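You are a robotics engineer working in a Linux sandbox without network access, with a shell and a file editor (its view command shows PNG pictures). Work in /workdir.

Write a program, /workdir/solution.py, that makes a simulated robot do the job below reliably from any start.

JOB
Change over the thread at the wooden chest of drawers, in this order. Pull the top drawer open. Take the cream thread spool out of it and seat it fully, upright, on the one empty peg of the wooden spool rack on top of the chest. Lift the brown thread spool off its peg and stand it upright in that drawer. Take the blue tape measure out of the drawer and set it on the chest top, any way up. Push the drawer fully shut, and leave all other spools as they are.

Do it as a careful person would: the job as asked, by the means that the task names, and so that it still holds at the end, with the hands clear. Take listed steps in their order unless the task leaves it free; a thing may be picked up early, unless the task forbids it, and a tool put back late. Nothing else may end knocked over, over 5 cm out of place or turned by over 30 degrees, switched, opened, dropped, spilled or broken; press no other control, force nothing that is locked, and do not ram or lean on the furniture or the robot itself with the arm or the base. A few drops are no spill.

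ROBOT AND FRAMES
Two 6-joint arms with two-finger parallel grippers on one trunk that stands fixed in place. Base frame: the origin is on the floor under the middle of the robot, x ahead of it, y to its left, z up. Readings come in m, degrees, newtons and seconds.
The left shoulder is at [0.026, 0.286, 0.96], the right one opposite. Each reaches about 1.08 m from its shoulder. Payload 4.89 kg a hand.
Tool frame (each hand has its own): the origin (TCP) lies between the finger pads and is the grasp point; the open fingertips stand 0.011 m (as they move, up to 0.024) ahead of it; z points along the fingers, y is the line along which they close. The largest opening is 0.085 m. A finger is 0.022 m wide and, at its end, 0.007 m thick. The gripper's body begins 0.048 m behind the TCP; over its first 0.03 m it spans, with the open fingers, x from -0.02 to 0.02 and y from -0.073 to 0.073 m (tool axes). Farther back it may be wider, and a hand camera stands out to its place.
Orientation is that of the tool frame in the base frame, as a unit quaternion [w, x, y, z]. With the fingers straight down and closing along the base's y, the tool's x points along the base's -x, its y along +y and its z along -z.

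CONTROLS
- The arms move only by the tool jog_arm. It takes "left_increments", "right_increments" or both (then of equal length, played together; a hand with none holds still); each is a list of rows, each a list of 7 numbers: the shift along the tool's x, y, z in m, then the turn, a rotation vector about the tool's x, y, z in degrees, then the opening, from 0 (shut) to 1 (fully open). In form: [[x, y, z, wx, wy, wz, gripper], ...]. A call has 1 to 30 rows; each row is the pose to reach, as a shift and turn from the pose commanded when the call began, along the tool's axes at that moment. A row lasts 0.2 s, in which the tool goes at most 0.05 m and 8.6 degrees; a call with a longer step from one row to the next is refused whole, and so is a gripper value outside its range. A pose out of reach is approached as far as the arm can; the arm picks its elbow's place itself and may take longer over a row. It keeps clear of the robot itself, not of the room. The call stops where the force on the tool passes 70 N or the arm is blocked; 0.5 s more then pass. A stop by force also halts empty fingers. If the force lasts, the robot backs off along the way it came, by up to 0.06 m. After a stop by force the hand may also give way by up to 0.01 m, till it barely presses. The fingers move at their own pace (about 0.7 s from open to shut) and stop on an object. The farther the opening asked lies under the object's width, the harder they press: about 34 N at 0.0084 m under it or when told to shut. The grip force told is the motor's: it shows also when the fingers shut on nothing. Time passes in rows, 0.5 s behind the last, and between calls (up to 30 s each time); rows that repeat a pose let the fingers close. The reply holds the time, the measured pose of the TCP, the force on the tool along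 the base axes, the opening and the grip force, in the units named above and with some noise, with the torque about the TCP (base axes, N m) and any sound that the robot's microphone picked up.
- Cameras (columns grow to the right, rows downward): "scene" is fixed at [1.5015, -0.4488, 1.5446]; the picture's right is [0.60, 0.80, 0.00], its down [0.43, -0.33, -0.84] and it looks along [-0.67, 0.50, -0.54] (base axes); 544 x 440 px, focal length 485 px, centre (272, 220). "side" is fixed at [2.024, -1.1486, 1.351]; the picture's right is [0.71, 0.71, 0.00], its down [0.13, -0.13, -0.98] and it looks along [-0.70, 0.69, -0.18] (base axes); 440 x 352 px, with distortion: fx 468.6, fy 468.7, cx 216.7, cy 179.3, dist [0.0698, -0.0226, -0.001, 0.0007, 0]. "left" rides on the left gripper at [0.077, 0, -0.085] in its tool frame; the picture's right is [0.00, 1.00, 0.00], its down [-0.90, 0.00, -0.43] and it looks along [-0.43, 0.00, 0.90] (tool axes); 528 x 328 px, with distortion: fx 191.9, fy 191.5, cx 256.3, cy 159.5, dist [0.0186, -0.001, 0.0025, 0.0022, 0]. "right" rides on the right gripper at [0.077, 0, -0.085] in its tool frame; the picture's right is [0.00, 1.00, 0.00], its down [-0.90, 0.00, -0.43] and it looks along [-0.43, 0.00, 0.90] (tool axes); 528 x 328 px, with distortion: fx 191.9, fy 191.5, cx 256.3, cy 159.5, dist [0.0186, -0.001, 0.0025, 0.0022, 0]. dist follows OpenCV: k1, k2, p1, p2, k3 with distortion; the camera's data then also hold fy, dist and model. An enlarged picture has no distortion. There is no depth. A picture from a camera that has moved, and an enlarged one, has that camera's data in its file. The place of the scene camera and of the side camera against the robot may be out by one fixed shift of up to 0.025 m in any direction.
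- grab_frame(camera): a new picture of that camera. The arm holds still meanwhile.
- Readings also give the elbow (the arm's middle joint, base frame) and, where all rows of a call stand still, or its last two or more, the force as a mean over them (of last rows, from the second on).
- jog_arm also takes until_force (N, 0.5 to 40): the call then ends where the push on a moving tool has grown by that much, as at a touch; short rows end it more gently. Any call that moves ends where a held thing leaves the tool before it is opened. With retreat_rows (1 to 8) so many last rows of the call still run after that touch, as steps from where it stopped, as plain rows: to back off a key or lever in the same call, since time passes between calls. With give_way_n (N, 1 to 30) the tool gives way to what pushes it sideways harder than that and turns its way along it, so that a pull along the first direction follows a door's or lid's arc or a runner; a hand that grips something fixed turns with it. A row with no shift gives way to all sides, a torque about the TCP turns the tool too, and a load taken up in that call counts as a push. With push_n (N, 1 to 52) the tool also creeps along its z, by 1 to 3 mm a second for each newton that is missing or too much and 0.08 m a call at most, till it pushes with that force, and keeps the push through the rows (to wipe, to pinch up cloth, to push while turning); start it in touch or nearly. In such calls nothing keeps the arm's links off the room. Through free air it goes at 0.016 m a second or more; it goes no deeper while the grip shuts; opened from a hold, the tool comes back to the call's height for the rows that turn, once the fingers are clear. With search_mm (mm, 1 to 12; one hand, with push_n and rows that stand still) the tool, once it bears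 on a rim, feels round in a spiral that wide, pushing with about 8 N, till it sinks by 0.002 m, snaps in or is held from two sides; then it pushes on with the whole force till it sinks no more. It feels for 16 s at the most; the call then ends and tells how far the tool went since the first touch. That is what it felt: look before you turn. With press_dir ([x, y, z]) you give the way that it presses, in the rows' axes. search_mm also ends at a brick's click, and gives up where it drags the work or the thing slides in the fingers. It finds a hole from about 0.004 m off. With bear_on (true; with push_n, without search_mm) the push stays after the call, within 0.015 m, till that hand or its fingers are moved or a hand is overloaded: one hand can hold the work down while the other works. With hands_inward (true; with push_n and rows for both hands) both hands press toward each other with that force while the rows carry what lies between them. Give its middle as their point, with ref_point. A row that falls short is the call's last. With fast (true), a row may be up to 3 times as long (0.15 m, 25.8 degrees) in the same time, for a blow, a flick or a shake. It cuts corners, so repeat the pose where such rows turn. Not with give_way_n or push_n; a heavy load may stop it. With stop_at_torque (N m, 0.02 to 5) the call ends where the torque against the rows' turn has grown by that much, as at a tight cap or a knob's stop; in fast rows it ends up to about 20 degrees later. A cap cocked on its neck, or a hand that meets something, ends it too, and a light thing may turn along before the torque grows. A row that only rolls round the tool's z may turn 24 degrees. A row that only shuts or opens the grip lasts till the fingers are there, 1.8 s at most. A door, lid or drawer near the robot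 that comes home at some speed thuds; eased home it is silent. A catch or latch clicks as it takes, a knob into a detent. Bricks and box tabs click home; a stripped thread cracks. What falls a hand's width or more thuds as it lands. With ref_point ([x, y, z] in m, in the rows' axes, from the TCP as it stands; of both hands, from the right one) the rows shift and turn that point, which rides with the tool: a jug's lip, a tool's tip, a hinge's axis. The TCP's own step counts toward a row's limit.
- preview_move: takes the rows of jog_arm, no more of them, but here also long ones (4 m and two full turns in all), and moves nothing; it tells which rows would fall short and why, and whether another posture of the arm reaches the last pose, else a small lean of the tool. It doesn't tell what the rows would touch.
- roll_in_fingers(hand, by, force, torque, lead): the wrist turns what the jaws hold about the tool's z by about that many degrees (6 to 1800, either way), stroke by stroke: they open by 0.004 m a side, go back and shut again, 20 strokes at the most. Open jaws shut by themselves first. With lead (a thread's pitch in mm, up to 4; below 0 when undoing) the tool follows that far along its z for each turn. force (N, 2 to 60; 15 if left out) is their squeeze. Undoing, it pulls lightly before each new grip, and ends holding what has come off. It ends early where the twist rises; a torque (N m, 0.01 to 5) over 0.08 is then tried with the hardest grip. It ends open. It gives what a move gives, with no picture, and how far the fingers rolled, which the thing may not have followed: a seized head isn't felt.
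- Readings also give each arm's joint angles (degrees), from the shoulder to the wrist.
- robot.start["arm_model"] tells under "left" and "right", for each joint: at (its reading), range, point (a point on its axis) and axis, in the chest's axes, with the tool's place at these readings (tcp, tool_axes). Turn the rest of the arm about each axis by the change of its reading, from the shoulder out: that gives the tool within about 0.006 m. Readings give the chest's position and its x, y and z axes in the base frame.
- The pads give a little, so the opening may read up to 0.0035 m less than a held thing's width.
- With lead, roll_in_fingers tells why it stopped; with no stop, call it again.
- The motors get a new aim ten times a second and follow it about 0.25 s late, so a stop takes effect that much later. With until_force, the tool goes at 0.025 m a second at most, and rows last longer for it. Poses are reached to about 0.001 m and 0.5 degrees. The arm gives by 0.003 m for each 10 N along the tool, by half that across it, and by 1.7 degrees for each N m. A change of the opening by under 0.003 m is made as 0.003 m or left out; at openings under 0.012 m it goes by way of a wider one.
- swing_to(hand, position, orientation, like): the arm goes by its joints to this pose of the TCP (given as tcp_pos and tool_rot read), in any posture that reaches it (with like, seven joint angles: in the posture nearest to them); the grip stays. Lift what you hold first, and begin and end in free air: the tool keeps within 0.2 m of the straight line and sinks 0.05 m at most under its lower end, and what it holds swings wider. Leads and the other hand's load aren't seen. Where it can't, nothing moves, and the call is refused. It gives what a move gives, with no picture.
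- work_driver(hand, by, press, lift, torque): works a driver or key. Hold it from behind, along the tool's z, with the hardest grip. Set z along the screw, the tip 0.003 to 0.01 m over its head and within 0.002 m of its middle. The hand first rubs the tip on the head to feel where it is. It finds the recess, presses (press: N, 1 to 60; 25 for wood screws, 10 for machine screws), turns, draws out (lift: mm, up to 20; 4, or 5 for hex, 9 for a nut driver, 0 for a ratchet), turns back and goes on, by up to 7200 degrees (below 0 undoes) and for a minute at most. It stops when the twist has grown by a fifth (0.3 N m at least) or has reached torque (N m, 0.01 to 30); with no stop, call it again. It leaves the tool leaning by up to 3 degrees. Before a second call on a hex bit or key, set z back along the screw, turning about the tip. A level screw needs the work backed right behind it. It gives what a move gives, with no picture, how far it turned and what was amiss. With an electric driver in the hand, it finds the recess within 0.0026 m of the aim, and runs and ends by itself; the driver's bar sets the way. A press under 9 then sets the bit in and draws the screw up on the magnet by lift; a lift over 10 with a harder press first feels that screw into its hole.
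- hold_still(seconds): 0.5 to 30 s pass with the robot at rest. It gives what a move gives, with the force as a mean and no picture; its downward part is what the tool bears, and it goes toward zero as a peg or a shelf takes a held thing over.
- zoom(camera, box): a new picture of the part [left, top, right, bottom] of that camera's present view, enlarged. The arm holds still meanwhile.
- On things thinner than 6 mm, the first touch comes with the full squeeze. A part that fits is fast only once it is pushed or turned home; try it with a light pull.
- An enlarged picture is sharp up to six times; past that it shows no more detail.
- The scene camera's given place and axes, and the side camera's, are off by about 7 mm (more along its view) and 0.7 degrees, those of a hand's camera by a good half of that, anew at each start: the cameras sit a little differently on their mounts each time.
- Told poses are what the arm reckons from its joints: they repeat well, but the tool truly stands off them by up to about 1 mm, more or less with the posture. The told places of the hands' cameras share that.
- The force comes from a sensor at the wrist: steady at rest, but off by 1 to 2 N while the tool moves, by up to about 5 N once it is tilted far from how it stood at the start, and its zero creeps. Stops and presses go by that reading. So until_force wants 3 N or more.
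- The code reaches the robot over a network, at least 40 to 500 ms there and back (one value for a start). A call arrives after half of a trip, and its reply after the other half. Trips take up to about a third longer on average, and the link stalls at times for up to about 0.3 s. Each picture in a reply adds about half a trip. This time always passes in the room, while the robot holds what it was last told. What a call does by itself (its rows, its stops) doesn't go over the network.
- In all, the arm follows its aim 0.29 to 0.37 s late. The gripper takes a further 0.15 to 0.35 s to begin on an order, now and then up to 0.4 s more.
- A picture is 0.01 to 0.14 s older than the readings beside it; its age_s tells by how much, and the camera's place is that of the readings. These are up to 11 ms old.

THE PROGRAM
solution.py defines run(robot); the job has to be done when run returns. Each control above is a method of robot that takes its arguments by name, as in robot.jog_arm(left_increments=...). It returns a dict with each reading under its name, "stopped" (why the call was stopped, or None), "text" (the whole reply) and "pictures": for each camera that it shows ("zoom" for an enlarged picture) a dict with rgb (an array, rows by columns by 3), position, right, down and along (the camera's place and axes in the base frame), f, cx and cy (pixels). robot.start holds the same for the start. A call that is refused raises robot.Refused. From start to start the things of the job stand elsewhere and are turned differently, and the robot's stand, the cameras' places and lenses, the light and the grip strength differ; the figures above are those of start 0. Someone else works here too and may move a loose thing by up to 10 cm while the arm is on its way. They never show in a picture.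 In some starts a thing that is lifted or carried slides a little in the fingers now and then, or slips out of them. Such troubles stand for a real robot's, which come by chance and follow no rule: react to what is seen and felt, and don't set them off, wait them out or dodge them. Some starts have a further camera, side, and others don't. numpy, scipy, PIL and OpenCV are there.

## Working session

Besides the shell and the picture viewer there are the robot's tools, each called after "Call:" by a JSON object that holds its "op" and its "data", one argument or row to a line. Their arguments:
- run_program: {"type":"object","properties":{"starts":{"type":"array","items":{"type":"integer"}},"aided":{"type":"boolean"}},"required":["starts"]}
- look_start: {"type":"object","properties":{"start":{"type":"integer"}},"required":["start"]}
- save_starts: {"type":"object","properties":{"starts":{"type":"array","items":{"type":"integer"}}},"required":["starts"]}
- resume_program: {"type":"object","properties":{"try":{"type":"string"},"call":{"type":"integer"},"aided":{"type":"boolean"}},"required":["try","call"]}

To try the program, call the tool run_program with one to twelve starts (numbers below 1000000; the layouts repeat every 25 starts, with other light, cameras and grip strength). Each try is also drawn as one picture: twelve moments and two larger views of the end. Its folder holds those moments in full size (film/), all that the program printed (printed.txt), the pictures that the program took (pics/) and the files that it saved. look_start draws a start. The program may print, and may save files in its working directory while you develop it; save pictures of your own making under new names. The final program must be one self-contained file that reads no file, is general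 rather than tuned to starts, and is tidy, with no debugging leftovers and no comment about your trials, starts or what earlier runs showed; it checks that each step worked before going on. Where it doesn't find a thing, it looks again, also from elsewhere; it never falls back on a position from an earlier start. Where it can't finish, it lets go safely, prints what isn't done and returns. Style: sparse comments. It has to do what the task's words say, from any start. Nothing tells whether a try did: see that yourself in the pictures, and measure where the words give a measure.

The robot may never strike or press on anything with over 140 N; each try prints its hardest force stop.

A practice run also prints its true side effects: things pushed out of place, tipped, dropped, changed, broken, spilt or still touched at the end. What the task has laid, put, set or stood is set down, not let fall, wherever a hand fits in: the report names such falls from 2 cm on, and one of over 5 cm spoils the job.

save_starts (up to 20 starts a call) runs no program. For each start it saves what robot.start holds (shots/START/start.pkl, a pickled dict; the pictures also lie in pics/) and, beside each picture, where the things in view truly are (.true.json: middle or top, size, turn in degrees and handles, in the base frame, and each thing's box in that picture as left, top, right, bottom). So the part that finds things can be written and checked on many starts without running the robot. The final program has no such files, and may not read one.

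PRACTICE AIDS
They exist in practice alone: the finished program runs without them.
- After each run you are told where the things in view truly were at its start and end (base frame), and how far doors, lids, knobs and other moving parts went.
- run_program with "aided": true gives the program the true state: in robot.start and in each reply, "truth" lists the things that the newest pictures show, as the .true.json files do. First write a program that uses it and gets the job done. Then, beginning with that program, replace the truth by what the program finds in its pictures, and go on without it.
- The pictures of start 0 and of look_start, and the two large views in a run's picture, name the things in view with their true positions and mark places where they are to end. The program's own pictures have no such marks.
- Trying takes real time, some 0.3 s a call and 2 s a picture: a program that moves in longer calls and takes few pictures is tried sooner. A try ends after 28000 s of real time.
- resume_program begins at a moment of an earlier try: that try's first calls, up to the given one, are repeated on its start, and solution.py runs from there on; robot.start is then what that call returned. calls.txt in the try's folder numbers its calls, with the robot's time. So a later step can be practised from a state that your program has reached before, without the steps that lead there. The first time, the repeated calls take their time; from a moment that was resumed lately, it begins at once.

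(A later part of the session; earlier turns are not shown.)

```bash
cd /workdir; cat src/g_job.py | sed -n 380,745p
```

```text
        bearing = math.atan2(*(self.rack.origin - spot)[1::-1])
        return spot[None], -3.0 * (np.cos(self.headings(np.zeros((1, 72))) - bearing) < -0.5)[None]

    def free_floor(self, arm, thing, area=None):
        need = thing.size[:2].max() / 2 + 0.024
        spots = (area or self.open_part().raised(0, -need - 0.007)).points(0.02)
        room = gather(self.loose[FLOOR_Z], Solids()).distance(spots + UP * 0.02, need + 0.032)
        return spread(arm, spots[room > need], 60 * room[room > need])

    def bare_top(self, arm, _):
        spots, room = bare_spots(self.overviews + self.survey_rack(), self.top())
        room = np.minimum(room, self.solids().distance(spots + UP * 0.04) + 0.02)
        return spread(arm, spots[room > 0.036], 150 * np.minimum(room[room > 0.036], 0.055))

    def anywhere(self, arm, thing):
        spots, bonus = map(np.concatenate, zip(self.free_floor(arm, thing), self.bare_top(arm, thing)))
        return spots, bonus - 7 * (spots[:, 2:] > RIM_Z)

    def room_to_raise(self, arm, spool):
        """Where and how a spool may be laid so that the hand can stand it up."""
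        spots, bonus = self.anywhere(arm, spool)
        feet, solids, merits = np.repeat(spots, bonus.shape[1], 0), self.solids(), []
        for grip, rot in spool.raising_holds(self.headings(bonus)):
            taking = self.descent(arm, grip, grip.tcp(feet + UP * SPOOL_R, rot), rot, rise_over(feet), solids)
            merits.append(taking + self.best_place(arm, grip, spots, bonus, solids)[0])
        return spots, bonus + np.max(merits, 0).reshape(bonus.shape)

    def descent(self, arm, grip, pos, rot, way, solids):
        """The merit of each straight way from pos + way to pos."""
        way = np.broadcast_to(way, pos.shape)
        loaded_from = 0.25 if way[:, :2].any() else 1
        room = np.where(arm.kin.solve(pos + way, rot)[2] > 0.08, 1.0, -1.0)
        for share in (0, 1, 0.45, 0.25, 0.7, 0.1):
            ok, load = room > 0.001, grip.balls if share >= loaded_from else NO_LOAD
            if ok.any():
                here = arm.clearance(pos[ok] + way[ok] * share, rot[ok], solids, grip.opening, load)
                room[ok] = np.minimum(room[ok], here)
        seen = self.in_sight(pos + way + rot @ arm.mount[0], pos + rot @ grip.middle + UP * grip.thing.size[2] / 2)
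        return merit(room) - 0.7 * arm.effort(pos, rot) - 4 * ~seen

    def best_place(self, arm, grip, spots, bonus, solids):
        """The merit, the spot and the attitude of the best way to set a thing down."""
        if not len(spots):
            return -np.inf, None, None
        feet, rot = np.repeat(spots, bonus.shape[1], 0), grip.attitudes(self.headings(bonus))
        score = self.descent(arm, grip, grip.standing(feet, rot), rot, rise_over(feet), solids) + bonus.ravel()
        return score.max(), feet[score.argmax()], rot[score.argmax()]

    def plan(self, thing, holds, goal):
        """The arm, the grip, the attitude and the way in that suit both the thing and its goal."""
        solids, rise = self.solids(thing), rise_over(thing.foot)
        places = {arm: goal(arm, holds[0][0].thing) for arm in self.arms}
        for slanted in (False, True):
            picks, plans = [], []
            for arm, (grip, rot) in itertools.product(self.arms, holds):
                way = rot[:, :, 2] / rot[:, 2:, 2] * rise[2] if slanted else np.tile(rise, (len(rot), 1))
                score = self.descent(arm, grip, grip.tcp(thing.middle, rot), rot, way, solids)
                best = score.argmax()
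                picks.append((score[best] - grip.cost - 1.5 * (arm.eye_error is None), arm, grip, rot[best], way[best]))
            for score, arm, grip, rot, way in sorted(picks, key=lambda pick: -pick[0]):
                if np.isfinite(score) and len(plans) < (40 if len(places[arm][0]) == 1 else 4):
                    score += self.best_place(arm, grip, *places[arm], solids)[0]
                    plans += [(score, arm, grip, rot, way)] * bool(np.isfinite(score))
            if plans:
                dbg("plan", *[(p[0], p[1].name, p[2].lean, p[2].middle, p[3][:, 2] @ self.chest.axes, slanted) for p in [max(plans, key=lambda plan: plan[0])]])
                return max(plans, key=lambda plan: plan[0])[1:]
            if thing.foot[2] > RIM_Z:
                break
        raise OutOfReach("it is out of the hands' reach")

    def approach(self, thing, goal, holds):
        """Brings a hand over the thing, and plans anew where the close view of it does not suit the plan."""
        for _ in range(3):
            arm, grip, rot, way = self.plan(thing, holds(thing), goal)
            self.use(arm)
            self.survey_rack()
            arm.fingers(grip.opening)
            arm.travel(grip.tcp(thing.middle, rot) + way, rot, self.solids())
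            now = self.see_again(thing) if self.in_sight(arm.pos + rot @ arm.mount[0], thing.top) else thing
            dbg("again", thing, now)
            if now is None:
                break
            agreed = np.linalg.norm(now.foot - thing.foot) < 0.007 and abs(now.turn_from(thing)) < 0.25
            now = thing.halfway_to(now) if agreed else now
            rots = np.array([rot, rotm(UP * now.turn_from(thing)) @ rot])
            planned, left = self.descent(arm, grip, grip.tcp([thing.middle, now.middle], rots), rots, way,
                                         self.solids(thing))
            if now.yaw is not None:
                self.forget(thing)
                self.note(now)
            if agreed and left > 2 * planned - 3:
                return now, grip, rots[1], way
            thing = now
        raise Trouble("it is no longer where it was")

    def pick(self, thing, goal, holds=Thing.holds):
        thing, grip, rot, way = self.approach(thing, goal, holds)
        arm, pos = self.arm, grip.tcp(thing.middle, rot)
        if thing.foot[2] < RIM_Z:
            self.check_around(thing.foot)
        self.way_back = grip.opening, pos + way
        arm.line(pos + way * (thing.top[2] + 0.036 - pos[2]) / way[2], rot)
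        if arm.line(pos, rot, step=0.005, until_force=4) and np.linalg.norm(arm.pos - pos) > 0.004:
            raise Trouble("the hand met something on its way down")
        grip.middle = grip.middle + (pos - arm.pos) @ rot * (1, 0, 1)
        arm.fingers(thing.size.min() - 0.012)
        dbg("gripped", arm.gap, arm.read("contact_force"), arm.pos - pos)
        if not arm.opening + 0.004 < arm.gap < grip.width + 0.006:
            raise Trouble("the fingers missed it")
        self.held, arm.load = grip, grip.balls
        self.forget(thing)
        self.back_off()
        self.check_hold()

    def holding(self):
        return self.held is not None and self.arm.gap > self.arm.opening + 0.004

    def check_hold(self):
        if not self.holding():
            raise Trouble("it slipped out of the fingers")

    def back_off(self):
        way_back, self.way_back = self.way_back, None
        if way_back:
            self.arm.line(way_back[1], step=0.015)

    def let_go(self):
        if self.way_back:
            self.arm.fingers(self.way_back[0])
        self.held, self.arm.load = None, NO_LOAD
        self.back_off()

    def bring(self, goal):
        """Carries the held thing over the best spot of the goal."""
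        arm, grip = self.arm, self.held
        score, spot, rot = self.best_place(arm, grip, *goal(arm, grip.thing), self.solids())
        if not np.isfinite(score):
            raise Trouble("there is no place for it in reach")
        dbg("bring", self.chest.local(spot), score, rot[:, 2] @ self.chest.axes)
        arm.travel(grip.standing(spot, rot) + rise_over(spot), rot, self.solids())
        self.check_hold()
        self.way_back = grip.opening, arm.pos
        return spot, rot

    def lower(self, spot, rot, stages):
        """Goes down by stages, ever more gently, till the held thing bears; tells how far above the spot that was."""
        arm, pos = self.arm, self.held.standing(spot, rot)
        arm.line(pos + UP * stages[0], rot)
        for height in (*stages[1:], -0.01):
            if arm.line(pos + UP * height, rot, step=0.003, until_force=4):
                break
        self.check_hold()
        dbg("lowered", arm.pos - pos, arm.read("contact_force"))
        return arm.pos[2] - pos[2]

    def set_down(self, goal):
        spot, rot = self.bring(goal)
        if spot[2] < RIM_Z:
            self.check_around(spot)
        if not -0.008 < self.lower(spot, rot, [LONGEST_SLIDE + 0.01]) < LONGEST_SLIDE:
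            raise Trouble("it did not come to rest where it should")
        placed = self.held.left_at(spot, rot)
        self.let_go()
        now = self.see_again(placed)
        dbg("placed", placed, now)
        if now is None or not now.same(placed):
            raise Trouble("it does not stand where it was set down")
        self.note(now)
        return now

    def move(self, thing, goal, holds=Thing.holds):
        self.pick(thing, goal, holds)
        return self.set_down(goal)

    def stand_up(self, spool):
        """Stands a fallen spool up; where the hand has no room for that, it is first laid elsewhere."""
        if not spool.lying:
            return spool
        spool = self.tell_ends(spool)
        try:
            return self.move(spool, self.anywhere, Thing.raising_holds)
        except OutOfReach:
            spool = self.move(spool, self.room_to_raise)
        return self.move(self.tell_ends(spool), self.anywhere, Thing.raising_holds)


class Job(Handler):
    def take_knob(self, goal):
        """Grips the knob that suits the whole way of the drawer best."""
        stations = np.linspace(self.out, goal, 4)
        scenes = [gather([*self.racked.values(), *self.loose[TOP_Z]], self.furniture(out)) for out in stations]
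        slews, leans = np.array([0, -10, 10, -20, 20]), (45, 55, 62, 70, 78)
        rot, inward, options = attitudes(self.chest.yaw + np.radians(90 + slews), leans), self.chest.axes[:, 1], []
        for arm, side in itertools.product(self.arms, (-1, 1)):
            rooms = [arm.clearance(self.knob(side, out) - inward * 0.007 - back * rot[:, :, 2], rot, solids, 0.06)
                     + 0.01 * (back == 0) for out, solids in zip(stations, scenes) for back in (0, 0.08)]
            score = merit(np.min(rooms, 0) - 0.004) - 0.1 * np.repeat(np.abs(slews), len(leans))
            options.append((score.max() - 0.3 * (arm is not self.arm), arm, side, rot[score.argmax()]))
        score, arm, side, rot = max(options, key=lambda option: option[0])
        dbg("knob", np.array([o[0] for o in options]), arm.name, side, rot[:, 2] @ self.chest.axes)
        if not np.isfinite(score):
            raise Trouble("no knob is in reach")
        self.use(arm)
        knob = self.knob(side, self.out)
        arm.fingers(0.06)
        arm.travel(knob - inward * 0.007 - 0.08 * rot[:, 2], rot, self.solids())
        offset = knob_offset(arm.look(), self.chest, knob)
        dbg("knob offset", offset)
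        if offset is None or abs(offset) > 0.012:
            raise Trouble("the knob is not where it should be")
        self.way_back = 0.06, arm.pos
        if arm.line(knob - inward * 0.007, rot, until_force=8):
            raise Trouble("the hand met something on its way to the knob")
        arm.fingers(KNOB_WIDTH - 0.012)
        if abs(arm.gap - KNOB_WIDTH) > 0.005:
            raise Trouble("the knob was missed")

    def slide_drawer(self, goal):
        """Draws the drawer out or pushes it in, and eases it against its stop."""
        self.take_knob(goal)
        arm, rot, outward = self.arm, self.arm.rot, -self.chest.axes[:, 1]
        shut, way = arm.pos - outward * self.out, outward if goal else -outward
        end, to_stop, stuck = shut + outward * goal, goal in (0, TRAVEL), False
        try:
            if abs(goal - self.out) > 0.012:
                stuck = arm.line(end - way * 0.008 * to_stop, rot, step=0.006, until_force=30, give_way_n=10)
            if to_stop and not stuck:
                drag = -arm.read("contact_force") @ way
                arm.line(end + way * 0.011, rot, step=0.001, until_force=float(np.clip(25 - drag, 12, 25)))
        finally:
            self.out = float(np.clip(dot(arm.pos - shut, outward), 0, TRAVEL))
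            self.way_back, self.loose[FLOOR_Z] = (0.06, arm.pos - 0.08 * rot[:, 2]), []
        dbg("slid", dot(arm.pos - shut, outward))
        if abs(arm.gap - KNOB_WIDTH) > 0.006 or abs(self.out - goal) > (0.008 if goal else 0.001):
            raise Trouble("the drawer did not go all the way")
        self.let_go()

    def open_drawer(self):
        """Opens the drawer all the way, or as far as the robot's own beam leaves room."""
        beam, outs = Solids(), np.linspace(0, TRAVEL, 70)
        beam.box(*BEAM)
        fronts = np.array([self.chest.area((FRONT_U, 0), BEAM[0][2], v=FRONT_V - out).points(0.02) for out in outs])
        self.slide_drawer(outs[np.minimum.accumulate(beam.distance(fronts).min(1)) > 0.004].max(initial=0.0))

    def seated(self):
        spool = self.racked.get(self.free_peg)
        return spool is not None and np.linalg.norm(spool.foot - self.peg(self.free_peg)) < 0.004

    def seat_cream(self):
        self.survey_rack()
        if self.seated():
            return
        cream = self.search_spool(CREAM)
        self.reels = self.reels or [it for it in self.loose[FLOOR_Z] if it.yaw is None and not it.same(cream)]
        self.pick(self.stand_up(cream), self.onto_peg)
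        rot = self.bring(self.onto_peg)[1]
        view = self.arm.look()
        tops = find_discs(view, self.rack.area(np.add(RACK_HALF, 0.03), RACK_Z + SPOOL_H))
        expected = sum(view.shows(halo(spool.top, 0.008)).all() for spool in self.racked.values())
        pegs = pegs_under(self.rack, tops)
        dbg("rack again", self.rack, settle_rack(self.rack, tops), pegs, expected)
        if np.sum(pegs >= 0) < min(3, expected / 2) or self.free_peg in pegs:
            raise Trouble("the rack is not as it was")
        surveyed = self.peg(self.free_peg)
        self.rack = settle_rack(self.rack, tops)
        spot = self.peg(self.free_peg)
        if np.linalg.norm(spot - surveyed) < 0.008:
            spot = (spot + surveyed) / 2
        above = self.lower(spot, rot, [PEG_H + LONGEST_SLIDE, PEG_H + 0.006])
        if above > 0.02:
            self.arm.feel_in(-UP)
            above = self.arm.pos[2] - self.held.standing(spot, rot)[2]
            dbg("felt", self.arm.pos - self.held.standing(spot, rot))
        if above > LONGEST_SLIDE:
            raise Trouble("the spool did not go down the peg")
        self.let_go()
        self.racked[self.free_peg] = Thing(spot)
        del self.fresh["rack"]
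        self.survey_rack(len(PEGS))
        dbg("seated", self.racked[self.free_peg].foot - self.peg(self.free_peg))
        if not self.seated():
            raise Trouble("the spool is not down on its peg")

    def stow(self, spool):
        standing = self.stand_up(spool)
        if not spool.lying or standing.foot[2] > RIM_Z:
            self.move(standing, self.free_floor)

    def stow_brown(self):
        self.survey(self.drawer())
        self.survey_rack()
        brown = self.racked.get(self.brown_peg) or self.search_spool(BROWN)
        self.stow(brown)

    def lay_out_tape(self):
        self.move(self.search_tape(), self.bare_top)

    def tidy_drawer(self):
        """Stands up again, or puts back, what a falling thing has upset in the drawer."""
        if not self.fallen:
            return
        brown = self.search_spool(BROWN)
        if brown.lying or brown.foot[2] > RIM_Z:
            self.stow(brown)
        for reel in self.reels:
            if reel.colour is not None and not any(reel.same(thing, 0.04) for thing in self.loose[FLOOR_Z]):
                dbg("strayed", reel)
                strayed = self.stand_up(self.search_spool(reel.colour, REEL_H))
                self.move(strayed, functools.partial(self.free_floor, area=Area(reel.foot, 0.02)))

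    def shut_drawer(self):
        self.slide_drawer(0.0)

    def stand_clear(self):
        self.use(None)

    def free_hand(self):
        """Brings the hand into free air; what it still holds is set down first."""
        if self.held:
            self.link.call("hold_still", seconds=1.5)
        if self.holding():
            self.back_off()
            self.survey(self.drawer())
            self.set_down(self.anywhere)
            self.fresh.clear()
        elif self.arm:
            self.fallen |= self.held is not None
            self.let_go()

    def attempt(self, step, tries=6):
        """Tries a step till it works, looking at everything anew after a trouble; a second bump ends it."""
        self.looked, bumps = [], 0
        while tries and bumps < 2:
            try:
                self.free_hand()
                step()
                return True
            except (Trouble, ValueError, IndexError, cv2.error) as trouble:
                print(f"{step.__name__.replace('_', ' ')}: {trouble}")
                dbg("TROUBLE", trouble, "" if isinstance(trouble, Trouble) else traceback.format_exc())
                tries, bumps = tries - 1, bumps + isinstance(trouble, Bump)
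                self.fresh.clear()
        return False


def run(robot):
    job = Job(robot)
    steps = [(job.find_chest, "find the chest"),
             (job.find_pegs, "find the empty peg and the brown spool"),
             (job.open_drawer, "open the top drawer"),
             (job.seat_cream, "seat the cream spool"),
             (job.stow_brown, "stand the brown spool in the drawer"),
             (job.lay_out_tape, "set the tape measure on the top"),
             (job.tidy_drawer, "put right what a fall may have upset in the drawer"),
             (job.shut_drawer, "shut the drawer")]
    undone, stuck = [], False
    for step, words in steps:
        if stuck or not job.attempt(step):
            undone.append(words)
            stuck = stuck or step != job.tidy_drawer
    if not job.attempt(job.stand_clear, 3):
        undone.append("take the hands clear")
    print("Not done: " + "; ".join(undone) if undone else "Done.")
```

```bash
cd /workdir; cat src/e_things.py
```

```text
def attitudes(headings, leans):
    return np.array([tool_axes(heading, math.radians(lean)) for heading in headings for lean in leans])


class Thing:
    """A loose thing: the middle of its foot, its length, width and height, and its turn unless it stands round."""

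    def __init__(self, foot, size=SPOOL_SIZE, yaw=None, colour=None):
        self.foot, self.size, self.yaw, self.colour = np.array(foot, float), np.array(size), yaw, colour
        self.middle, self.top = self.foot + UP * size[2] / 2, self.foot + UP * size[2]
        self.lying, self.flat = yaw is not None and colour is not None, size[2] < size[1]
        self.length, self.axes = max(size), rotm(UP * (yaw or 0))

    def same(self, other, within=0.015):
        return other is not None and np.linalg.norm(self.foot - other.foot) < within

    def is_reel(self):
        return self.length < (SPOOL_H + REEL_H) / 2

    def turn_from(self, other):
        period = math.pi / (2 if self.size[:2].min() > SPOOL_H else 1)
        return 0.0 if self.yaw is None else (self.yaw - other.yaw + period / 2) % period - period / 2

    def turned(self, turn):
        return Thing(self.foot, self.size, self.yaw + turn, self.colour)

    def turned_like(self, other):
        return self.turned(math.pi * (math.cos(self.yaw - other.yaw) < 0))

    def halfway_to(self, other):
        yaw = self.yaw and self.yaw + other.turn_from(self) / 2
        return Thing((self.foot + other.foot) / 2, self.size, yaw, self.colour)

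    def holds(self):
        """Grips that keep it the same way up, each with the attitudes of the hand that take it so."""
        if self.yaw is None:
            turns, ways = np.radians(np.arange(0, 360, 5)), [(0.013, 0.005, 0, 0), (0.007, 0.012, 0, 1.5)]
        elif self.lying:
            # The pads find no hold between a reel's flanges.
            skews = (0, 15, 165) if self.is_reel() else (0, 15, 60, 75, 90, 105, 120, 165)
            turns = np.array([self.yaw])
            ways = [(0.0145, 0.0165, skew + half, 0) for skew in skews for half in (0, 180)]
        elif self.flat:
            turns, ways = self.yaw + HALF_TURNS, [(0.0145, 0.0165, skew, 0) for skew in (0, 90)]
        else:
            turns, ways = self.yaw + HALF_TURNS, [(0.028, 0, 0, 0), (0.033, 0.004, 90, 0)]
            ways += [(0.018, ahead, skew, 130 * ahead) for ahead in (0.008, 0.018) for skew in (0, -15, 15)]
        grips = [Grip(self, lean, *way) for way in ways for lean in LEANS[::1 if self.yaw is None else 2]]
        return [(grip, grip.attitudes(turns + grip.twist)) for grip in grips]

    def raising_holds(self, yaws=None):
        """Grips on a spool lying at these turns that stand it up with a quarter turn of the hand."""
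        raised, yaws = upright(self.foot, self.length, self.colour), np.array([self.yaw]) if yaws is None else yaws
        return [(Grip(raised, way * lean, 0.02, 0.0175), attitudes(yaws + way * math.pi / 2, [way * (lean - 90)]))
                for lean in range(35, 70, 5) for way in (1, -1) if way * lean in LEANS]

    def core(self):
        """The centres, in its own axes, and the radius of balls that fill it."""
        radius = self.size.min() / 2
        spans = [np.linspace(-1, 1, 3) * (s / 2 - radius) for s in self.size]
        return np.unique(np.round(list(itertools.product(*spans)), 4), axis=0), 1.2 * radius

    def hide_in(self, views):
        centres, radius = self.core()
        for view in views:
            view.hide(self.middle + centres @ self.axes.T, np.full(len(centres), radius + 0.002))

    def add_to(self, solids):
        if self.yaw is None:
            solids.post(self.foot, self.size[0] / 2, self.size[2])
        else:
            solids.box(self.middle, self.size / 2, self.yaw)


def upright(foot, height, colour):
    return Thing(foot, (*SPOOL_SIZE[:2], height), colour=colour)


class Grip:
    """How a thing sits in a leaning hand: held so far under its top and ahead of the TCP, and turned by the skew."""

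    def __init__(self, thing, lean, depth, ahead, skew=0, cost=0.0):
        self.thing, self.lean = thing, lean
        # The pads square a thing up as they close on it.
        self.skew, self.twist = math.radians(90 * round(skew / 90)), math.radians(skew - 90 * round(skew / 90))
        across = np.abs(self.attitudes(np.array([self.twist]))[0, :2, 1]) + 1e-6
        self.width = min(thing.size[:2] @ across, *((thing.size[:2] + 0.03 * across[::-1]) / across))
        self.cost = cost + 0.04 * abs(lean - 12) + 1.5 * abs(math.sin(2 * self.twist)) + 60 * self.width
        self.opening = min(self.width + (0.0095 if self.width < 0.03 else 0.015), FULL_GAP)
        rot, (centres, radius) = self.attitudes(np.zeros(1))[0], thing.core()
        self.middle = np.array([0, 0, ahead]) - rot[2] * (thing.size[2] / 2 - depth)
        self.balls = np.c_[self.middle + centres @ rot, np.full(len(centres), radius)]

    def attitudes(self, yaws):
        return attitudes(yaws + self.skew, [self.lean])

    def tcp(self, middle, rot):
        return np.asarray(middle) - rot @ self.middle

    def standing(self, foot, rot):
        return self.tcp(foot + UP * self.thing.size[2] / 2, rot)

    def left_at(self, foot, rot):
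        yaw = None if self.thing.yaw is None else math.atan2(rot[0, 1], -rot[1, 1]) - self.skew
        return Thing(foot, self.thing.size, yaw, self.thing.colour)


def side_colour(views, top):
    """The colour of a spool's thread as a share of the white of its end; None if no view shows its side."""
    samples = []
    for view in views:
        sight = view.origin - top
        toward, slope = unit(sight * (1, 1, 0)), sight[2] / max(np.hypot(*sight[:2]), 1e-6)
        across = np.cross(UP, toward)
        depths = np.arange(0.004, 0.0125, 0.001) * slope
        depths = depths[(depths > 0.006) & (depths < 0.034)]
        pts = np.array([top + toward * (SPOOL_R - 0.002) + across * d - UP * depth
                        for depth in depths for d in (-0.004, 0, 0.004)])
        if len(pts) and view.sees(np.r_[pts, [top]], 3).all():
            white = view.sample(top + 0.009 * np.array([across, -across, toward, -toward])).mean(0)
            samples.extend((view.sample(pts) / np.maximum(white, 1))[view.shows(pts)])
    return np.median(samples, 0) if samples else None


def unlike(colour, wanted):
    """How far colours are from the wanted one; the shade counts less than the hue."""
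    if colour is None:
        return math.inf
    d = np.log(np.add(colour, 0.05)) - np.log(np.add(wanted, 0.05))
    shade = d.mean(-1)
    return np.hypot(np.linalg.norm(d - shade[..., None], axis=-1), 0.5 * shade)


def find_spools(views, level):
    """The upright spools and reels on a level, each with the height that the crossing of its views gives."""
    groups = []
    for view in views:
        for point in find_discs(view, level.raised((SPOOL_H + REEL_H) / 2)):
            group = next((g for g in groups if np.linalg.norm(g[0][0] - point) < 0.018), None)
            if group is None:
                groups.append(group := [])
            group.append((point, unit(point - view.origin)))
    spools = []
    for group in groups:
        squares = [np.eye(3) - np.outer(ray, ray) for _, ray in group] + [np.outer(UP, UP) * 1e-3]
        points = [point for point, _ in group] + [group[0][0]]
        top = np.linalg.solve(sum(squares), sum(s @ p for s, p in zip(squares, points)))
        spools.append(upright([*top[:2], level.z], top[2] - level.z, side_colour(views, top)))
    return spools


def polish(cost, x, reach):
    simplex = x + np.r_[np.zeros((1, 3)), np.diag([1, 1, 30]) * reach]
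    return minimize(cost, x, method="Nelder-Mead", options={"initial_simplex": simplex, "maxfev": 60}).x


def thread_map(view, colour):
    """How unlike this thread each pixel is."""
    rgb = cv2.GaussianBlur(view.rgb.astype(np.float32), (0, 0), 0.8) / view.tint
    white = np.percentile(rgb[view.clear > 0, 0], 75) / 0.8
    return np.where(view.clear > 0, np.minimum(unlike(rgb / white, colour), 0.6), math.nan).astype(np.float32)


def thread_outline(view, middle, yaw, length, reach):
    """Points just inside and just outside the two sides and the two rims of the thread of a spool that lies here."""
    axis = np.array([-math.sin(yaw), math.cos(yaw), 0])
    side = unit(np.cross(axis, view.origin - middle))
    steps, half = np.linspace(-1, 1, 7)[:, None], THREAD_LENGTH[length] / 2
    line = steps * axis * (half - 0.0035)
    arc = THREAD_R * (np.cos(0.8 * steps) * np.cross(side, axis) + np.sin(0.8 * steps) * side)
    return middle + np.array([[line + s * side * (THREAD_R + d) for s in (-1, 1)]
                              + [arc + s * axis * (half + d) for s in (-1, 1)] for d in (-reach, reach)])


def find_lying(views, level, colour, length):
    """The spool of this colour that lies on its side on a level, or None."""
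    step, images = 0.002, [thread_map(view, colour) for view in views]
    grid = level.raised(1.3 * SPOOL_R, 0.02).grid(step)
    flats = np.array([view.sample_seen(grid, image) for view, image in zip(views, images)])
    flat = (np.nansum(flats, 0) + 0.003) / (np.isfinite(flats).sum(0) + 0.01)
    v, u = np.mgrid[-18:19, -18:19] * step
    body, end = THREAD_LENGTH[length] / 2 - 0.0045, THREAD_LENGTH[length] / 2 + 0.0075
    patches = [(0, 0, body, 0.009)] + [(0, s * 0.021, body, 0.003) for s in (-1, 1)]
    patches += [(s * end, 0, 0.004, 0.009) for s in (-1, 1)]
    starts = []
    for yaw in np.arange(16) * math.pi / 16:
        across, along = u * math.cos(yaw) + v * math.sin(yaw), v * math.cos(yaw) - u * math.sin(yaw)
        kernels = [(np.abs(along - a) <= half_a) & (np.abs(across - b) <= half_b) for a, b, half_a, half_b in patches]
        inside, *around = (cv2.filter2D(flat, -1, kernel / kernel.sum()) for kernel in kernels)
        score = np.min(around, 0) - 1.3 * inside
        starts.append((score.max(), np.r_[grid.reshape(-1, 3)[score.argmax(), :2], level.yaw + yaw]))

    def edges(x):
        middle = np.r_[x[:2], level.z + SPOOL_R]
        inner, outer = np.dstack([view.sample_seen(thread_outline(view, middle, x[2], length, 0.0025), image)
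                                  for view, image in zip(views, images)])
        return np.nansum(outer - inner, 1) / np.maximum(np.isfinite(outer - inner).sum(1), 7)

    fits = [polish(lambda x: -edges(x).sum(), x + shift * np.array([-math.sin(x[2]), math.cos(x[2]), 0]), 0.003)
            for _, x in sorted(starts, key=lambda s: -s[0])[:4] for shift in (0, -0.008, 0.008)]
    x = max(fits, key=lambda x: edges(x).min())
    dbg("lyingfit", max(s[0] for s in starts), x, edges(x))
    return Thing([*x[:2], level.z], (2 * SPOOL_R, length, 2 * SPOOL_R), x[2], colour) if edges(x).min() > 0.04 else None


def fit_closely(view, spool):
    """A lying spool, fitted to the sharp edges of its thread in a close view."""
    light = np.log(cv2.GaussianBlur(view.rgb.astype(np.float32), (0, 0), 1.2) + 12)

    def cost(reach, x):
        outline = thread_outline(view, np.r_[x[:2], spool.middle[2]], x[2], spool.length, reach)
        inner, outer = view.sample(outline, light)
        return -np.sqrt(np.linalg.norm(outer - inner, axis=-1)).sum()

    rough, fine = functools.partial(cost, 0.0015), functools.partial(cost, 0.0006)
    starts = [np.r_[spool.foot[:2], spool.yaw + turn] for turn in (-0.15, 0, 0.15)]
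    x = min((polish(fine, polish(rough, start, 0.0015), 0.0006) for start in starts), key=fine)
    return Thing([*x[:2], spool.foot[2]], spool.size, x[2], spool.colour)


def thread_grain(view, middle, axis, start):
    """The fine mottling of a spool's thread, unrolled about its axis and weighted, and the weights."""
    turn, modes = np.linspace(0, 2 * math.pi, 208, endpoint=False), ("nearest", "wrap")
    outward = np.outer(np.cos(turn), start) + np.outer(np.sin(turn), np.cross(axis, start))
    pts = middle + THREAD_R * outward + np.linspace(-0.02, 0.02, 101)[:, None, None] * axis
    rgb = view.sample(pts, cv2.GaussianBlur(view.rgb.astype(np.float32), (0, 0), 0.7)) / 255
    facing = dot(unit(view.origin - pts), outward)
    shown = (facing > 0.25) & view.shows(pts)
    if shown.any():
        shown = minimum_filter(shown & (unlike(rgb, np.median(rgb[shown], 0)) < 0.25), 5, mode=modes)

    def blur(values, sigma):
        total, share = (gaussian_filter(a, sigma, mode=modes) for a in (values * shown, 1.0 * shown))
        return total / (share + 1e-6)

    light = blur(np.log(rgb.sum(2) + 0.04), 0.6)
    grain = (light - blur(light, 2)) * shown
    for way in (0, 1):
        grain -= shown * grain.sum(way, keepdims=True) / (shown.sum(way, keepdims=True) + 1e-6)
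    weights = shown * facing / (1 + blur(grain ** 2, 3) / 0.004 ** 2)
    return np.array([np.clip(grain, -0.03, 0.03) * weights, weights])


def likeness(grain, other):
    """How well two grains agree at each turn, in multiples of what chance gives."""
    def correlation(a, b):
        return np.fft.irfft2(np.fft.rfft2(a) * np.fft.rfft2(b).conj(), a.shape)[np.arange(-4, 5)]

    grain, other = (values / (weights + 0.3 * weights.max() + 1e-9) for values, weights in (grain, other))
    scatter = np.abs(correlation(grain ** 2, other ** 2))
    return np.max(correlation(grain, other) / np.sqrt(scatter + 0.001 * scatter.max() + 1e-30), 0) / 3.2


def bore_evidence(view, reel):
    """How plainly a view shows a bore in the end of a lying reel that is taken for its top."""
    across, axis, _ = reel.axes.T
    end, span = reel.middle + axis * reel.length / 2, np.linspace(-0.007, 0.007, 15)
    light = view.sample(end + span[:, None, None] * across + span[:, None] * UP)[..., 1]
    return 45 * max(dot(unit(view.origin - end), axis) - 0.15, 0) * (0.55 - light.min() / np.median(light))


def top_evidence(sightings, grain):
    """How plainly views show that a lying spool's top is the end that it is taken to be.

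    A reel has a bore in its top alone. A spool's ends are alike, but its grain matches the given one only one way up.
    """
    if sightings[0][1].is_reel():
        return sum(bore_evidence(view, reel) - bore_evidence(view, reel.turned(math.pi)) for view, reel in sightings)
    seen = [thread_grain(view, spool.middle, spool.axes[:, 1], UP) for view, spool in sightings]
    as_taken, other_way = (sum(likeness(own[:, ::way, ::way], grain) for own in seen).max() for way in (1, -1))
    return (as_taken - other_way) / math.sqrt(len(seen))


def tape_case(flat):
    """Points on the tape measure's case, round above and squarer below, and its size."""
    turn = np.arange(16) * math.pi / 8
    circle = np.c_[np.cos(turn), np.sin(turn)]
    corners = [(s * 0.0205, -0.018) + circle[8:] * 0.016 for s in (-1, 1)]
    layers = [(np.concatenate([circle * 0.034, *corners]), 0.015), (circle * 0.024, 0.018)]
    pts = np.concatenate([np.insert(profile, 1, s * side, 1) for profile, side in layers for s in (-1, 1)])
    order = [0, 2, 1] if flat else [0, 1, 2]
    size = np.array(TAPE_SIZE)[order]
    return pts[:, order] + UP * size[2] / 2, size


def dark_blue_patch(view, level):
    """The middle of the largest dark patch with blue in it that lies over a level."""
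    rgb = cv2.GaussianBlur(view.rgb.astype(np.float32), (0, 0), 0.8)
    grid = level.grid(0.01)
    shown = view.shows(grid)
    if shown.sum() < 20:
        return None
    blue = (rgb[..., 2] > 1.15 * rgb[..., 0] + 5) & (rgb[..., 2] > 1.1 * rgb[..., 1])
    limit = 0.5 * np.percentile(view.sample(grid, rgb)[shown, 0], 60)
    dark = (rgb[..., 0] < np.minimum(limit, 1.45 * rgb[..., 1] + 5)) | blue
    n = max(int(0.008 * view.focal[0] / max(view.origin[2] - level.z, 0.1)), 3)
    dark = cv2.morphologyEx(dark.astype(np.uint8) * view.clear, cv2.MORPH_OPEN, np.ones((n, n)))
    best = (0.0007, None)
    for contour in cv2.findContours(dark, cv2.RETR_EXTERNAL, cv2.CHAIN_APPROX_NONE)[0]:
        flat = view.hit(contour[:, 0], level.middle + UP * TAPE_SIZE[2] / 2)
        inside = cv2.drawContours(np.zeros_like(dark), [contour], 0, 1, -1) > 0
        area = cv2.contourArea(flat[:, :2].astype(np.float32))
        if best[0] < area < 0.01 and level.covers(flat.mean(0)) and blue[inside].mean() > 0.02:
            best = (area, flat.mean(0))
    return best[1]


def outline_contrast(view, light, pts, step):
    """How much darker it is just inside the outline of these points than just outside."""
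    hull = cv2.convexHull(view.project(pts).astype(np.float32))[:, 0]
    ring = np.r_[hull, hull[:1]]
    along = np.r_[0, np.cumsum(np.linalg.norm(np.diff(ring, axis=0), axis=1))]
    px = np.column_stack([np.interp(np.linspace(0, along[-1], 61), along, axis) for axis in ring.T])
    middles, outward = (px[1:] + px[:-1]) / 2, unit(np.diff(px, axis=0))[:, ::-1] * (step, -step)
    outer, inner = (cv2.remap(light, (middles + s * outward)[None].astype(np.float32), None, cv2.INTER_LINEAR,
                              borderValue=math.nan)[0] for s in (1, -1))
    contrast = np.clip(outer - inner, -0.2, 0.5)
    return np.nansum(contrast) / max(np.isfinite(contrast).sum(), 42)


def find_tape(views, level, postures=(False, True)):
    """The tape measure, on its edge or flat, from the fit of its case to the edges in the views."""
    patches = [(view, dark_blue_patch(view, level)) for view in views]
    patches = [(view, middle) for view, middle in patches if middle is not None]
    if not patches:
        return None
    guess = np.median([middle for _, middle in patches], 0)

    def cost(blur, shape):
        layers = []
        for view, _ in patches:
            sigma = max(blur * view.focal[0] / np.linalg.norm(view.origin - guess), 0.6)
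            light = cv2.GaussianBlur(np.log(view.rgb[..., 0].astype(np.float32) + 12), (0, 0), sigma)
            layers.append((view, np.where(view.clear > 0, light, np.float32(math.nan)), 1.5 * sigma))
        return lambda x: -np.mean([outline_contrast(view, light, Frame(*x).at(shape + UP * level.z), step)
                                   for view, light, step in layers])

    fits = []
    for flat in postures:
        shape, size = tape_case(flat)
        rough, fine = cost(0.003, shape), cost(0.001, shape)
        places = guess[:2] + np.array(list(itertools.product(np.arange(-3, 4) * 0.007, repeat=2)))
        starts = [min(((*place, yaw) for place in places), key=rough)
                  for yaw in np.arange(0, math.pi * (1 + flat), math.pi / (4 if flat else 12))]
        for start in sorted(starts, key=rough)[:5]:
            x = polish(fine, polish(rough, start, 0.004), 0.0015)
            fits.append((-fine(x), Thing([*x[:2], level.z], size, x[2])))
    contrast, tape = max(fits, key=lambda fit: fit[0])
    dbg("tapefit", [round(fit[0], 2) for fit in fits], tape)
    return tape if contrast > 0.2 else None


def wood_tint(views, top):
    """The camera's colour cast, from how it shows the chest's top."""
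    pts = top.points(0.02)
    return np.median(np.concatenate([view.sample(pts)[view.shows(pts)] for view in views]), 0) / WOOD / 255


def bare_spots(views, top):
    """Points of the chest's top, each with the radius of bare wood round it."""
    step = 0.005
    grid = top.grid(step)
    votes = np.zeros(grid.shape[:2])
    for view in views:
        log = view.sample(grid, np.log(cv2.GaussianBlur(view.rgb.astype(np.float32), (0, 0), 1.0) + 12))
        shown = view.shows(grid)
        if shown.any():
            d = log - np.median(log[shown], 0)
            bare = (np.abs(d[..., 0] - d[..., 1]) < 0.14) & (np.abs(d[..., 1] - d[..., 2]) < 0.2) & (d[..., 1] > -0.5)
            votes += shown * np.where(bare, 1, -1)
    free = cv2.medianBlur((votes > 0).astype(np.uint8), 3)
    room = cv2.distanceTransform(np.pad(free, 1), cv2.DIST_L2, 5)[1:-1, 1:-1] * step - step
    return grid[::2, ::2].reshape(-1, 3), room[::2, ::2].ravel()


def knob_offset(view, chest, knob):
    """How far along the front the metal knob lies from where it is expected; None if none is there."""
    span = np.arange(-0.04, 0.0401, 0.001)
    across, upward = np.meshgrid(span, span)
    rising = unit(np.cross(chest.axes[:, 0], knob - view.origin))
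    grid = knob + across[..., None] * chest.axes[:, 0] + upward[..., None] * rising
    warmth, shown = view.sample(grid, warmth_and_light(view.rgb))[..., 0], view.shows(grid)
    metal = (warmth < np.median(warmth[shown]) - 0.15) & shown & (np.hypot(across, upward) < 0.03)
    return across[metal].mean() if 300 < metal.sum() < 1600 else None
```

```bash
cd /workdir; cat src/0_const.py src/f_arm.py; cat lib.py; cat src/z_debug.py
```

```text
"""Thread changeover at a chest of drawers."""
import contextlib
import copy
import functools
import heapq
import itertools
import math

import cv2
import numpy as np
from scipy.ndimage import gaussian_filter, minimum_filter
from scipy.optimize import least_squares, minimize
from scipy.spatial.transform import Rotation, Slerp

UP = np.array([0.0, 0.0, 1.0])
FULL_GAP = 0.085
FINGER_BALLS = 84
LONGEST_SLIDE = 0.028
BEAM = (0.06, 0, 0.775), (0.11, 0.55, 0.025)
LEANS = range(-50, 70, 5)
HALF_TURNS = np.array([0, math.pi])
NO_LOAD = np.zeros((0, 4))
JOINT_WEIGHTS = np.array([1.0, 1.0, 0.8, 0.4, 0.4, 0.25])

# Sizes of the furniture and the things; the chest's own axes are u (along the front) and v (toward the back).
TOP_HALF, TOP_Z, BOARD = np.array([0.4, 0.225]), 0.95, 0.024
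FRONT_U, FRONT_V, TRAVEL, WALL = 0.383, -0.214, 0.343, 0.012
KNOB_U, KNOB_V, KNOB_Z, KNOB_WIDTH = 0.201, -0.238, 0.831, 0.034
INSIDE_U, INSIDE_V, FLOOR_Z, RIM_Z = 0.3435, (-0.183, 0.171), 0.769, 0.894
SPOOL_R, SPOOL_H, REEL_H = 0.0145, 0.054, 0.043
THREAD_R, THREAD_LENGTH = 0.0132, {SPOOL_H: 0.045, REEL_H: 0.032}
RACK_HALF, RACK_Z, PEG_H = (0.05, 0.14), 0.962, 0.038
PEGS = np.array([(u, v, 0.0) for u in (-0.023, 0.023) for v in np.arange(-2, 3) * 0.052])
SPOOL_SIZE, TAPE_SIZE = (2 * SPOOL_R, 2 * SPOOL_R, SPOOL_H), (0.072, 0.032, 0.067)

# Colours, as shares of the white of a spool's end.
CREAM, BROWN = (0.75, 0.69, 0.55), (0.31, 0.19, 0.115)
WOOD = (0.81, 0.68, 0.53)


class Trouble(Exception):
    """A step did not go as it should."""


class OutOfReach(Trouble):
    """No pose of the hand suits the purpose."""


class Bump(Trouble):
    """The arm ran into something."""


class Link:
    """The robot with its latest readings."""

    def __init__(self, robot):
        self.robot, self.readings = robot, dict(robot.start)

    def call(self, control, **arguments):
        try:
            reply = getattr(self.robot, control)(**arguments)
        except self.robot.Refused as refusal:
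            raise Trouble(f"{control} was refused: {refusal}") from None
        self.readings.update(reply)
        return reply

    def picture(self, camera, box=None):
        if box is None:
            return View(self.call("grab_frame", camera=camera)["pictures"][camera])
        return View(self.call("zoom", camera=camera, box=box)["pictures"]["zoom"])


class Arm:
    def __init__(self, link, name):
        self.link, self.name, self.other = link, name, None
        self.kin = Kinematics(link.readings["arm_model"][name], np.array(link.readings["chest position"]))
        self.home = self.pos, self.rot
        hand = hand_balls(FULL_GAP)[FINGER_BALLS::3]
        links, radii = arm_balls(self.kin.solve(*self.home)[1], self.rot[None])
        self.parked = np.r_[self.pos + hand[:, :3] @ self.rot.T, links[0]], np.r_[hand[:, 3] + 0.015, radii]
        self.lens = View(link.readings["pictures"][name])
        self.mount = self.rot.T @ (self.lens.origin - self.pos), self.rot.T @ self.lens.axes
        self.eye_error, self.tint = None, np.ones(3)
        self.opening, self.load = FULL_GAP, NO_LOAD

    def read(self, key):
        return np.array(self.link.readings[f"{self.name}_{key}"], float)

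    @property
    def pos(self):
        return self.read("tcp_pos")

    @property
    def rot(self):
        return Rotation.from_quat(np.roll(self.read("tool_rot"), -1)).as_matrix()

    @property
    def gap(self):
        return float(self.read("finger_gap"))

    @property
    def joints(self):
        return np.radians(self.read("joint angles"))[Kinematics.JOINTS]

    def clearance(self, pos, rot, solids, gap, load=NO_LOAD):
        """The room to spare in each pose, against the solids, the robot itself and the limits of the joints."""
        pos = np.atleast_2d(pos)
        rot = np.broadcast_to(rot, (len(pos), 3, 3))
        _, chain, margin = self.kin.solve(pos, rot)
        room = np.minimum((margin - 0.08) * 0.3, 0.05)
        ok = room > -0.02
        if ok.any():
            balls = np.r_[hand_balls(gap), load]
            hand = pos[ok, None] + balls[:, :3] @ np.swapaxes(rot[ok], 1, 2)
            links, radii = arm_balls(chain[ok], rot[ok])
            spare = np.clip(-balls[:, 2] * 0.05, 0, 0.008)
            other, other_radii = self.other.parked
            room[ok] = np.min([
                room[ok],
                (solids.distance(hand) - balls[:, 3] - spare).min(1),
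                (solids.distance(links) - radii - 0.015).min(1),
                2 * (ball_gap(hand[:, FINGER_BALLS:], balls[FINGER_BALLS:, 3], links[:, :17], radii[:17]) - 0.028),
                ball_gap(np.concatenate([hand[:, ::7], links], 1), np.r_[balls[::7, 3], radii],
                         other[None], other_radii) - 0.05], 0)
        return room

    def effort(self, pos, rot):
        return np.linalg.norm((self.kin.solve(pos, rot)[0] - self.joints) * JOINT_WEIGHTS, axis=1)

    def jog(self, shifts, turns, **options):
        rows = [[*shift, *turn, self.opening / FULL_GAP] for shift, turn in zip(shifts.tolist(), turns.tolist())]
        stopped = self.link.call("jog_arm", **{f"{self.name}_increments": rows}, **options)["stopped"]
        dbg(" jog", self.name, len(rows), self.pos, self.read("contact_force"), self.gap, options, stopped)
        if stopped and not ("until_force" in options and "as was asked" in stopped):
            kind = Bump if "blocked" in stopped or "passed its limit" in stopped else Trouble
            raise kind(f"the {self.name} arm was stopped: {stopped}")
        return bool(stopped)

    def follow(self, pos, rot, step, **options):
        """Plays a path, easing in and out; tells whether a touch ended it."""
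        turns = Rotation.from_matrix(rot)
        lengths = np.maximum(np.linalg.norm(np.diff(pos, axis=0), axis=1) / step,
                             (turns[:-1].inv() * turns[1:]).magnitude() / math.radians(7))
        along = np.r_[0, np.cumsum(lengths + 1e-6)]
        pieces = math.ceil(along[-1] / 23)
        count = math.ceil(along[-1] / pieces) + 2
        speed = np.minimum(np.minimum(np.arange(count) + 1, count - np.arange(count)), 3)
        for piece in range(pieces):
            marks = np.minimum((piece + np.cumsum(speed) / speed.sum()) / pieces * along[-1], along[-1])
            places = np.column_stack([np.interp(marks, along, axis) for axis in np.transpose(pos)])
            attitudes = Slerp(along, turns)(marks).as_matrix()
            if self.jog((places - self.pos) @ self.rot, np.degrees(rotv(self.rot.T @ attitudes)), **options):
                return True
            if np.linalg.norm(places[-1] - self.pos) > 0.02:
                raise Trouble(f"the {self.name} arm fell short of its way")
        return False

    def line(self, pos, rot=None, step=0.02, **options):
        rot = self.rot if rot is None else rot
        return self.follow(np.array([self.pos, pos]), np.array([self.rot, rot]), step, **options)

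    def fingers(self, gap):
        if abs(gap - self.opening) > 0.002:
            self.opening = min(gap, FULL_GAP)
            self.jog(np.zeros((1, 3)), np.zeros((1, 3)))

    def feel_in(self, way):
        """Feels round till the held thing finds its hole, and pushes it home."""
        rows = [[0] * 6 + [self.opening / FULL_GAP]] * 10
        self.link.call("jog_arm", **{f"{self.name}_increments": rows}, push_n=6, search_mm=4,
                       press_dir=(way @ self.rot).tolist())
        dbg("feel", self.link.readings["text"])

    def route(self, pos, rot, solids, berth):
        """Poses along a way that gives things this berth, found on a small roadmap in joint space; or None."""
        gap = max(self.gap, self.opening)
        ends = np.array([self.joints, self.kin.solve(pos, rot)[0][0]])
        end_pos, end_rot = self.kin.forward(ends)
        end_room = self.clearance(end_pos, end_rot, solids, gap, self.load)

        def poses_and_spare(q):
            p, r = self.kin.forward(q)
            away = np.linalg.norm(p[:, None] - end_pos, axis=2)
            need = np.minimum((end_room - 0.003 + 0.1 * np.maximum(away - 0.03, 0)).min(1), berth)
            return p, r, self.clearance(p, r, solids, gap, self.load) - need

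        def leg(a, b):
            return poses_and_spare(np.linspace(a, b, int(np.abs((b - a) * JOINT_WEIGHTS).sum() / 0.02) + 2))

        chance = np.random.default_rng(0)
        lifts = [p + UP * rise + unit((self.kin.foot - p) * (1, 1, 0)) * back
                 for p in end_pos for rise in (0.05, 0.12, 0.22) for back in (0, 0.08)]
        lifted, _, margin = self.kin.solve(np.array(lifts), np.repeat(end_rot, 6, 0))
        known = np.r_[ends, lifted[margin > 0.1], [self.kin.q0]]
        mix = chance.dirichlet(np.full(len(known), 0.2), 80) @ known + chance.normal(0, 0.12, (80, 6)) / JOINT_WEIGHTS
        nodes = np.r_[known[2:], np.clip(mix, *self.kin.limits.T)]
        nodes = np.r_[ends, nodes[poses_and_spare(nodes)[2] > 0.005][:45]]
        cost = np.linalg.norm((nodes[:, None] - nodes) * JOINT_WEIGHTS, axis=2) + 0.1
        ways, queue = {}, [(0, 0, 0, 0)]
        while queue and 1 not in ways:
            _, spent, node, parent = heapq.heappop(queue)
            if node in ways:
                continue
            way = leg(nodes[parent], nodes[node])
            if node == 0 or way[2].min() >= 0:
                ways[node] = ways.get(parent, []) + [way[:2]] * (node > 0)
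                for k in set(range(len(nodes))) - set(ways):
                    heapq.heappush(queue, (spent + cost[node, k] + cost[k, 1], spent + cost[node, k], k, node))
        dbg(" route" if 1 in ways else "NO ROUTE", self.name, len(ways.get(1, [])), end_room, berth)
        return [np.concatenate(part) for part in zip(*ways[1])] if 1 in ways else None

    def travel(self, pos, rot, solids):
        if np.linalg.norm(pos - self.pos) > 0.003 or np.linalg.norm(rotv(rot @ self.rot.T)) > 0.03:
            way = self.route(pos, rot, solids, 0.025) or self.route(pos, rot, solids, 0.005)
            if way is None:
                raise Trouble(f"no clear way for the {self.name} arm")
            self.follow(*way, 0.035 if len(self.load) else 0.045)
        if np.linalg.norm(pos - self.pos) > 0.004 or np.linalg.norm(rotv(rot @ self.rot.T)) > 0.02:
            self.line(pos, rot)

    def corrected(self, view):
        if self.eye_error is not None and not view.corrected:
            view = view.moved(self.eye_error[:3], self.eye_error[3:])
            view.corrected = True
        return view

    def look(self, points=None, shots=1):
        """A picture from the hand's camera, enlarged on these points, with the hand and its load masked."""
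        lens, box = copy.copy(self.lens), None
        lens.origin, lens.axes = self.pos + self.rot @ self.mount[0], self.rot @ self.mount[1]
        if points is not None:
            px = np.clip(lens.project(points), 0, lens.size)
            half = lens.size * np.clip(np.max(np.ptp(px, axis=0) / lens.size), 0.2, 1) / 2
            middle = np.clip((px.min(0) + px.max(0)) / 2, half, lens.size - half)
            box = np.r_[middle - half, middle + half].round().astype(int).tolist()
        view, *more = (self.link.picture(self.name, box) for _ in range(shots))
        if more:
            view.rgb = np.mean([shot.rgb for shot in (view, *more)], 0, np.float32)
        view.origin, view.axes, view.tint = lens.origin, lens.axes, self.tint
        view, balls = self.corrected(view), np.r_[hand_balls(self.gap)[:-2], self.load]
        view.hide(self.pos + balls[:, :3] @ self.rot.T, balls[:, 3] + 0.003)
        dbg("view", view, self)
        return view
import glob,pickle,json,time
for _f in ('0_const','a_kin','b_view','c_world','d_chest','e_things','f_arm','g_job'):
    try: _s=open(f'/workdir/src/{_f}.py').read()
    except FileNotFoundError: continue
    exec(compile(_s,_f,'exec'))
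def dbg(*a): pass
from mont import mont,save
np.set_printoptions(precision=4,suppress=True,linewidth=200)
def truth(s):
    T={}
    for f in glob.glob(f'/workdir/shots/{s}/pics/*.true.json'):
        for t in json.load(open(f))['things']: T[t['name']]=t
    return T
def true_chest(s):
    t=truth(s%25)['notions chest top']; return Frame(*t['top'][:2],math.radians(t['yaw']))
def start(s): return pickle.load(open(f'/workdir/shots/{s}/start.pkl','rb'))
STARTS=sorted(int(d.split('/')[-1]) for d in glob.glob('/workdir/shots/*'))
def wrap(a): return (a+math.pi)%(2*math.pi)-math.pi

def views(run):
    out=[]
    for d in pickle.load(open(f'/workdir/runs/{run}/views.pkl','rb')):
        v=View.__new__(View); v.tint=np.array([1,.97,.88]); v.corrected=d['eye'] is not None; v.__dict__.update(d['view']); v.info=d; out.append(v)
    return out
class Stub:
    def __init__(s,st): s.start=st
def fake_job(s,out=0.0):
    j=Job(Stub(start(s))); j.chest=true_chest(s); j.rack=Frame(*j.chest.at(-.25,-.085,0)[:2],j.chest.yaw)
    j.racked={k:Thing(j.peg(k)) for k in range(1,10)}; j.out=out; j.arm=j.arms[0]; j.free_peg=0; j.brown_peg=9
    return j


import pickle, time, traceback
np.set_printoptions(precision=4, suppress=True, linewidth=220)
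_LOG = open("log.txt", "w"); _VIEWS = []; _JOB = [None]; _T0 = time.time()
def _fmt(a):
    if isinstance(a, Frame): return f"F({a.origin[0]:.4f},{a.origin[1]:.4f},{math.degrees(a.yaw):.2f})"
    if isinstance(a, Thing): return f"T({a.foot},h{a.size[2]:.4f}" + (f",yaw{math.degrees(a.yaw):.1f}" if a.yaw is not None else "") + (f",c{np.round(a.colour,2)}" if a.colour is not None else "") + ")"
    if isinstance(a, dict) and a and isinstance(next(iter(a.values())), Thing): return "".join(f"\n    {k}: {_fmt(v)}" for k, v in a.items())
    if isinstance(a, list) and a and isinstance(a[0], Thing): return "".join(f"\n    {_fmt(v)}" for v in a)
    if isinstance(a, tuple): return " ".join(map(_fmt, a))
    if isinstance(a, float): return f"{a:.4f}"
    return str(a)
def dbg(*a):
    if a[0] == "view":
        view, arm = a[1:]
        _VIEWS.append(dict(view=view.__dict__, arm=arm.name, pos=arm.pos, rot=arm.rot, gap=arm.gap, truth=arm.link.readings.get("truth"), eye=arm.eye_error, out=_JOB[0].out))
        a = (" view", len(_VIEWS) - 1, round(view.focal[0]))
    r = _JOB[0].link.readings if _JOB[0] else {}
    print(f"[{_N[0]} {r.get('clock', 0):.0f} {time.time() - _T0:.0f}]", *map(_fmt, a), file=_LOG, flush=True)
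_N = [0]
_init, _call, _run = Job.__init__, Link.call, run
_FAULTS = []
def _new_init(self, robot):
    _init(self, robot); _JOB[0] = self
    for key, faults in FAULTS:
        if np.allclose(key, np.r_[robot.start["left_tcp_pos"], robot.start["right_tcp_pos"]], atol=2e-4): _FAULTS.extend(faults)
def _new_call(self, control, **k):
    _N[0] += 1
    return _call(self, control, **k)
_bring, _lower = Handler.bring, Handler.lower
def _what(job):
    t = job.held.thing
    return "tape" if t.colour is None and t.yaw is not None else "cream" if t.colour is not None and t.colour[1] > 0.4 else "brown"
def _new_bring(self, goal):
    if _FAULTS and _FAULTS[0][0] == _what(self):
        _, u, v, z = _FAULTS.pop(0)
        arm = self.arm; spot = self.chest.at(u, v, z); solids = self.solids()
        rot = attitudes(np.radians(np.arange(0, 360, 10)), [self.held.lean]); pos = self.held.standing(spot, rot)
        score = merit(arm.clearance(pos, rot, solids, 0.06)) - arm.effort(pos, rot)
        arm.travel(pos[score.argmax()], rot[score.argmax()], solids)
        arm.line(arm.pos, rotm(arm.rot[:, 1] * 0.3) @ arm.rot)
        was = arm.opening; arm.fingers(self.held.opening); arm.fingers(was)
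        dbg("INJECTED drop", spot); raise Trouble("injected drop")
    return _bring(self, goal)
def _new_lower(self, spot, rot, stages):
    if _FAULTS and _FAULTS[0][0] == "peg" and len(stages) > 1:
        spot = spot + self.chest.axes @ np.array([*_FAULTS.pop(0)[1:], 0]); dbg("INJECTED offset")
    return _lower(self, spot, rot, stages)
Job.__init__, Link.call, Handler.bring, Handler.lower = _new_init, _new_call, _new_bring, _new_lower
def run(robot):
    try:
        _run(robot)
    except Exception:
        print(traceback.format_exc()[-900:]); print(traceback.format_exc(), file=_LOG, flush=True)
    finally:
        pickle.dump(_VIEWS, open("views.pkl", "wb"))
```

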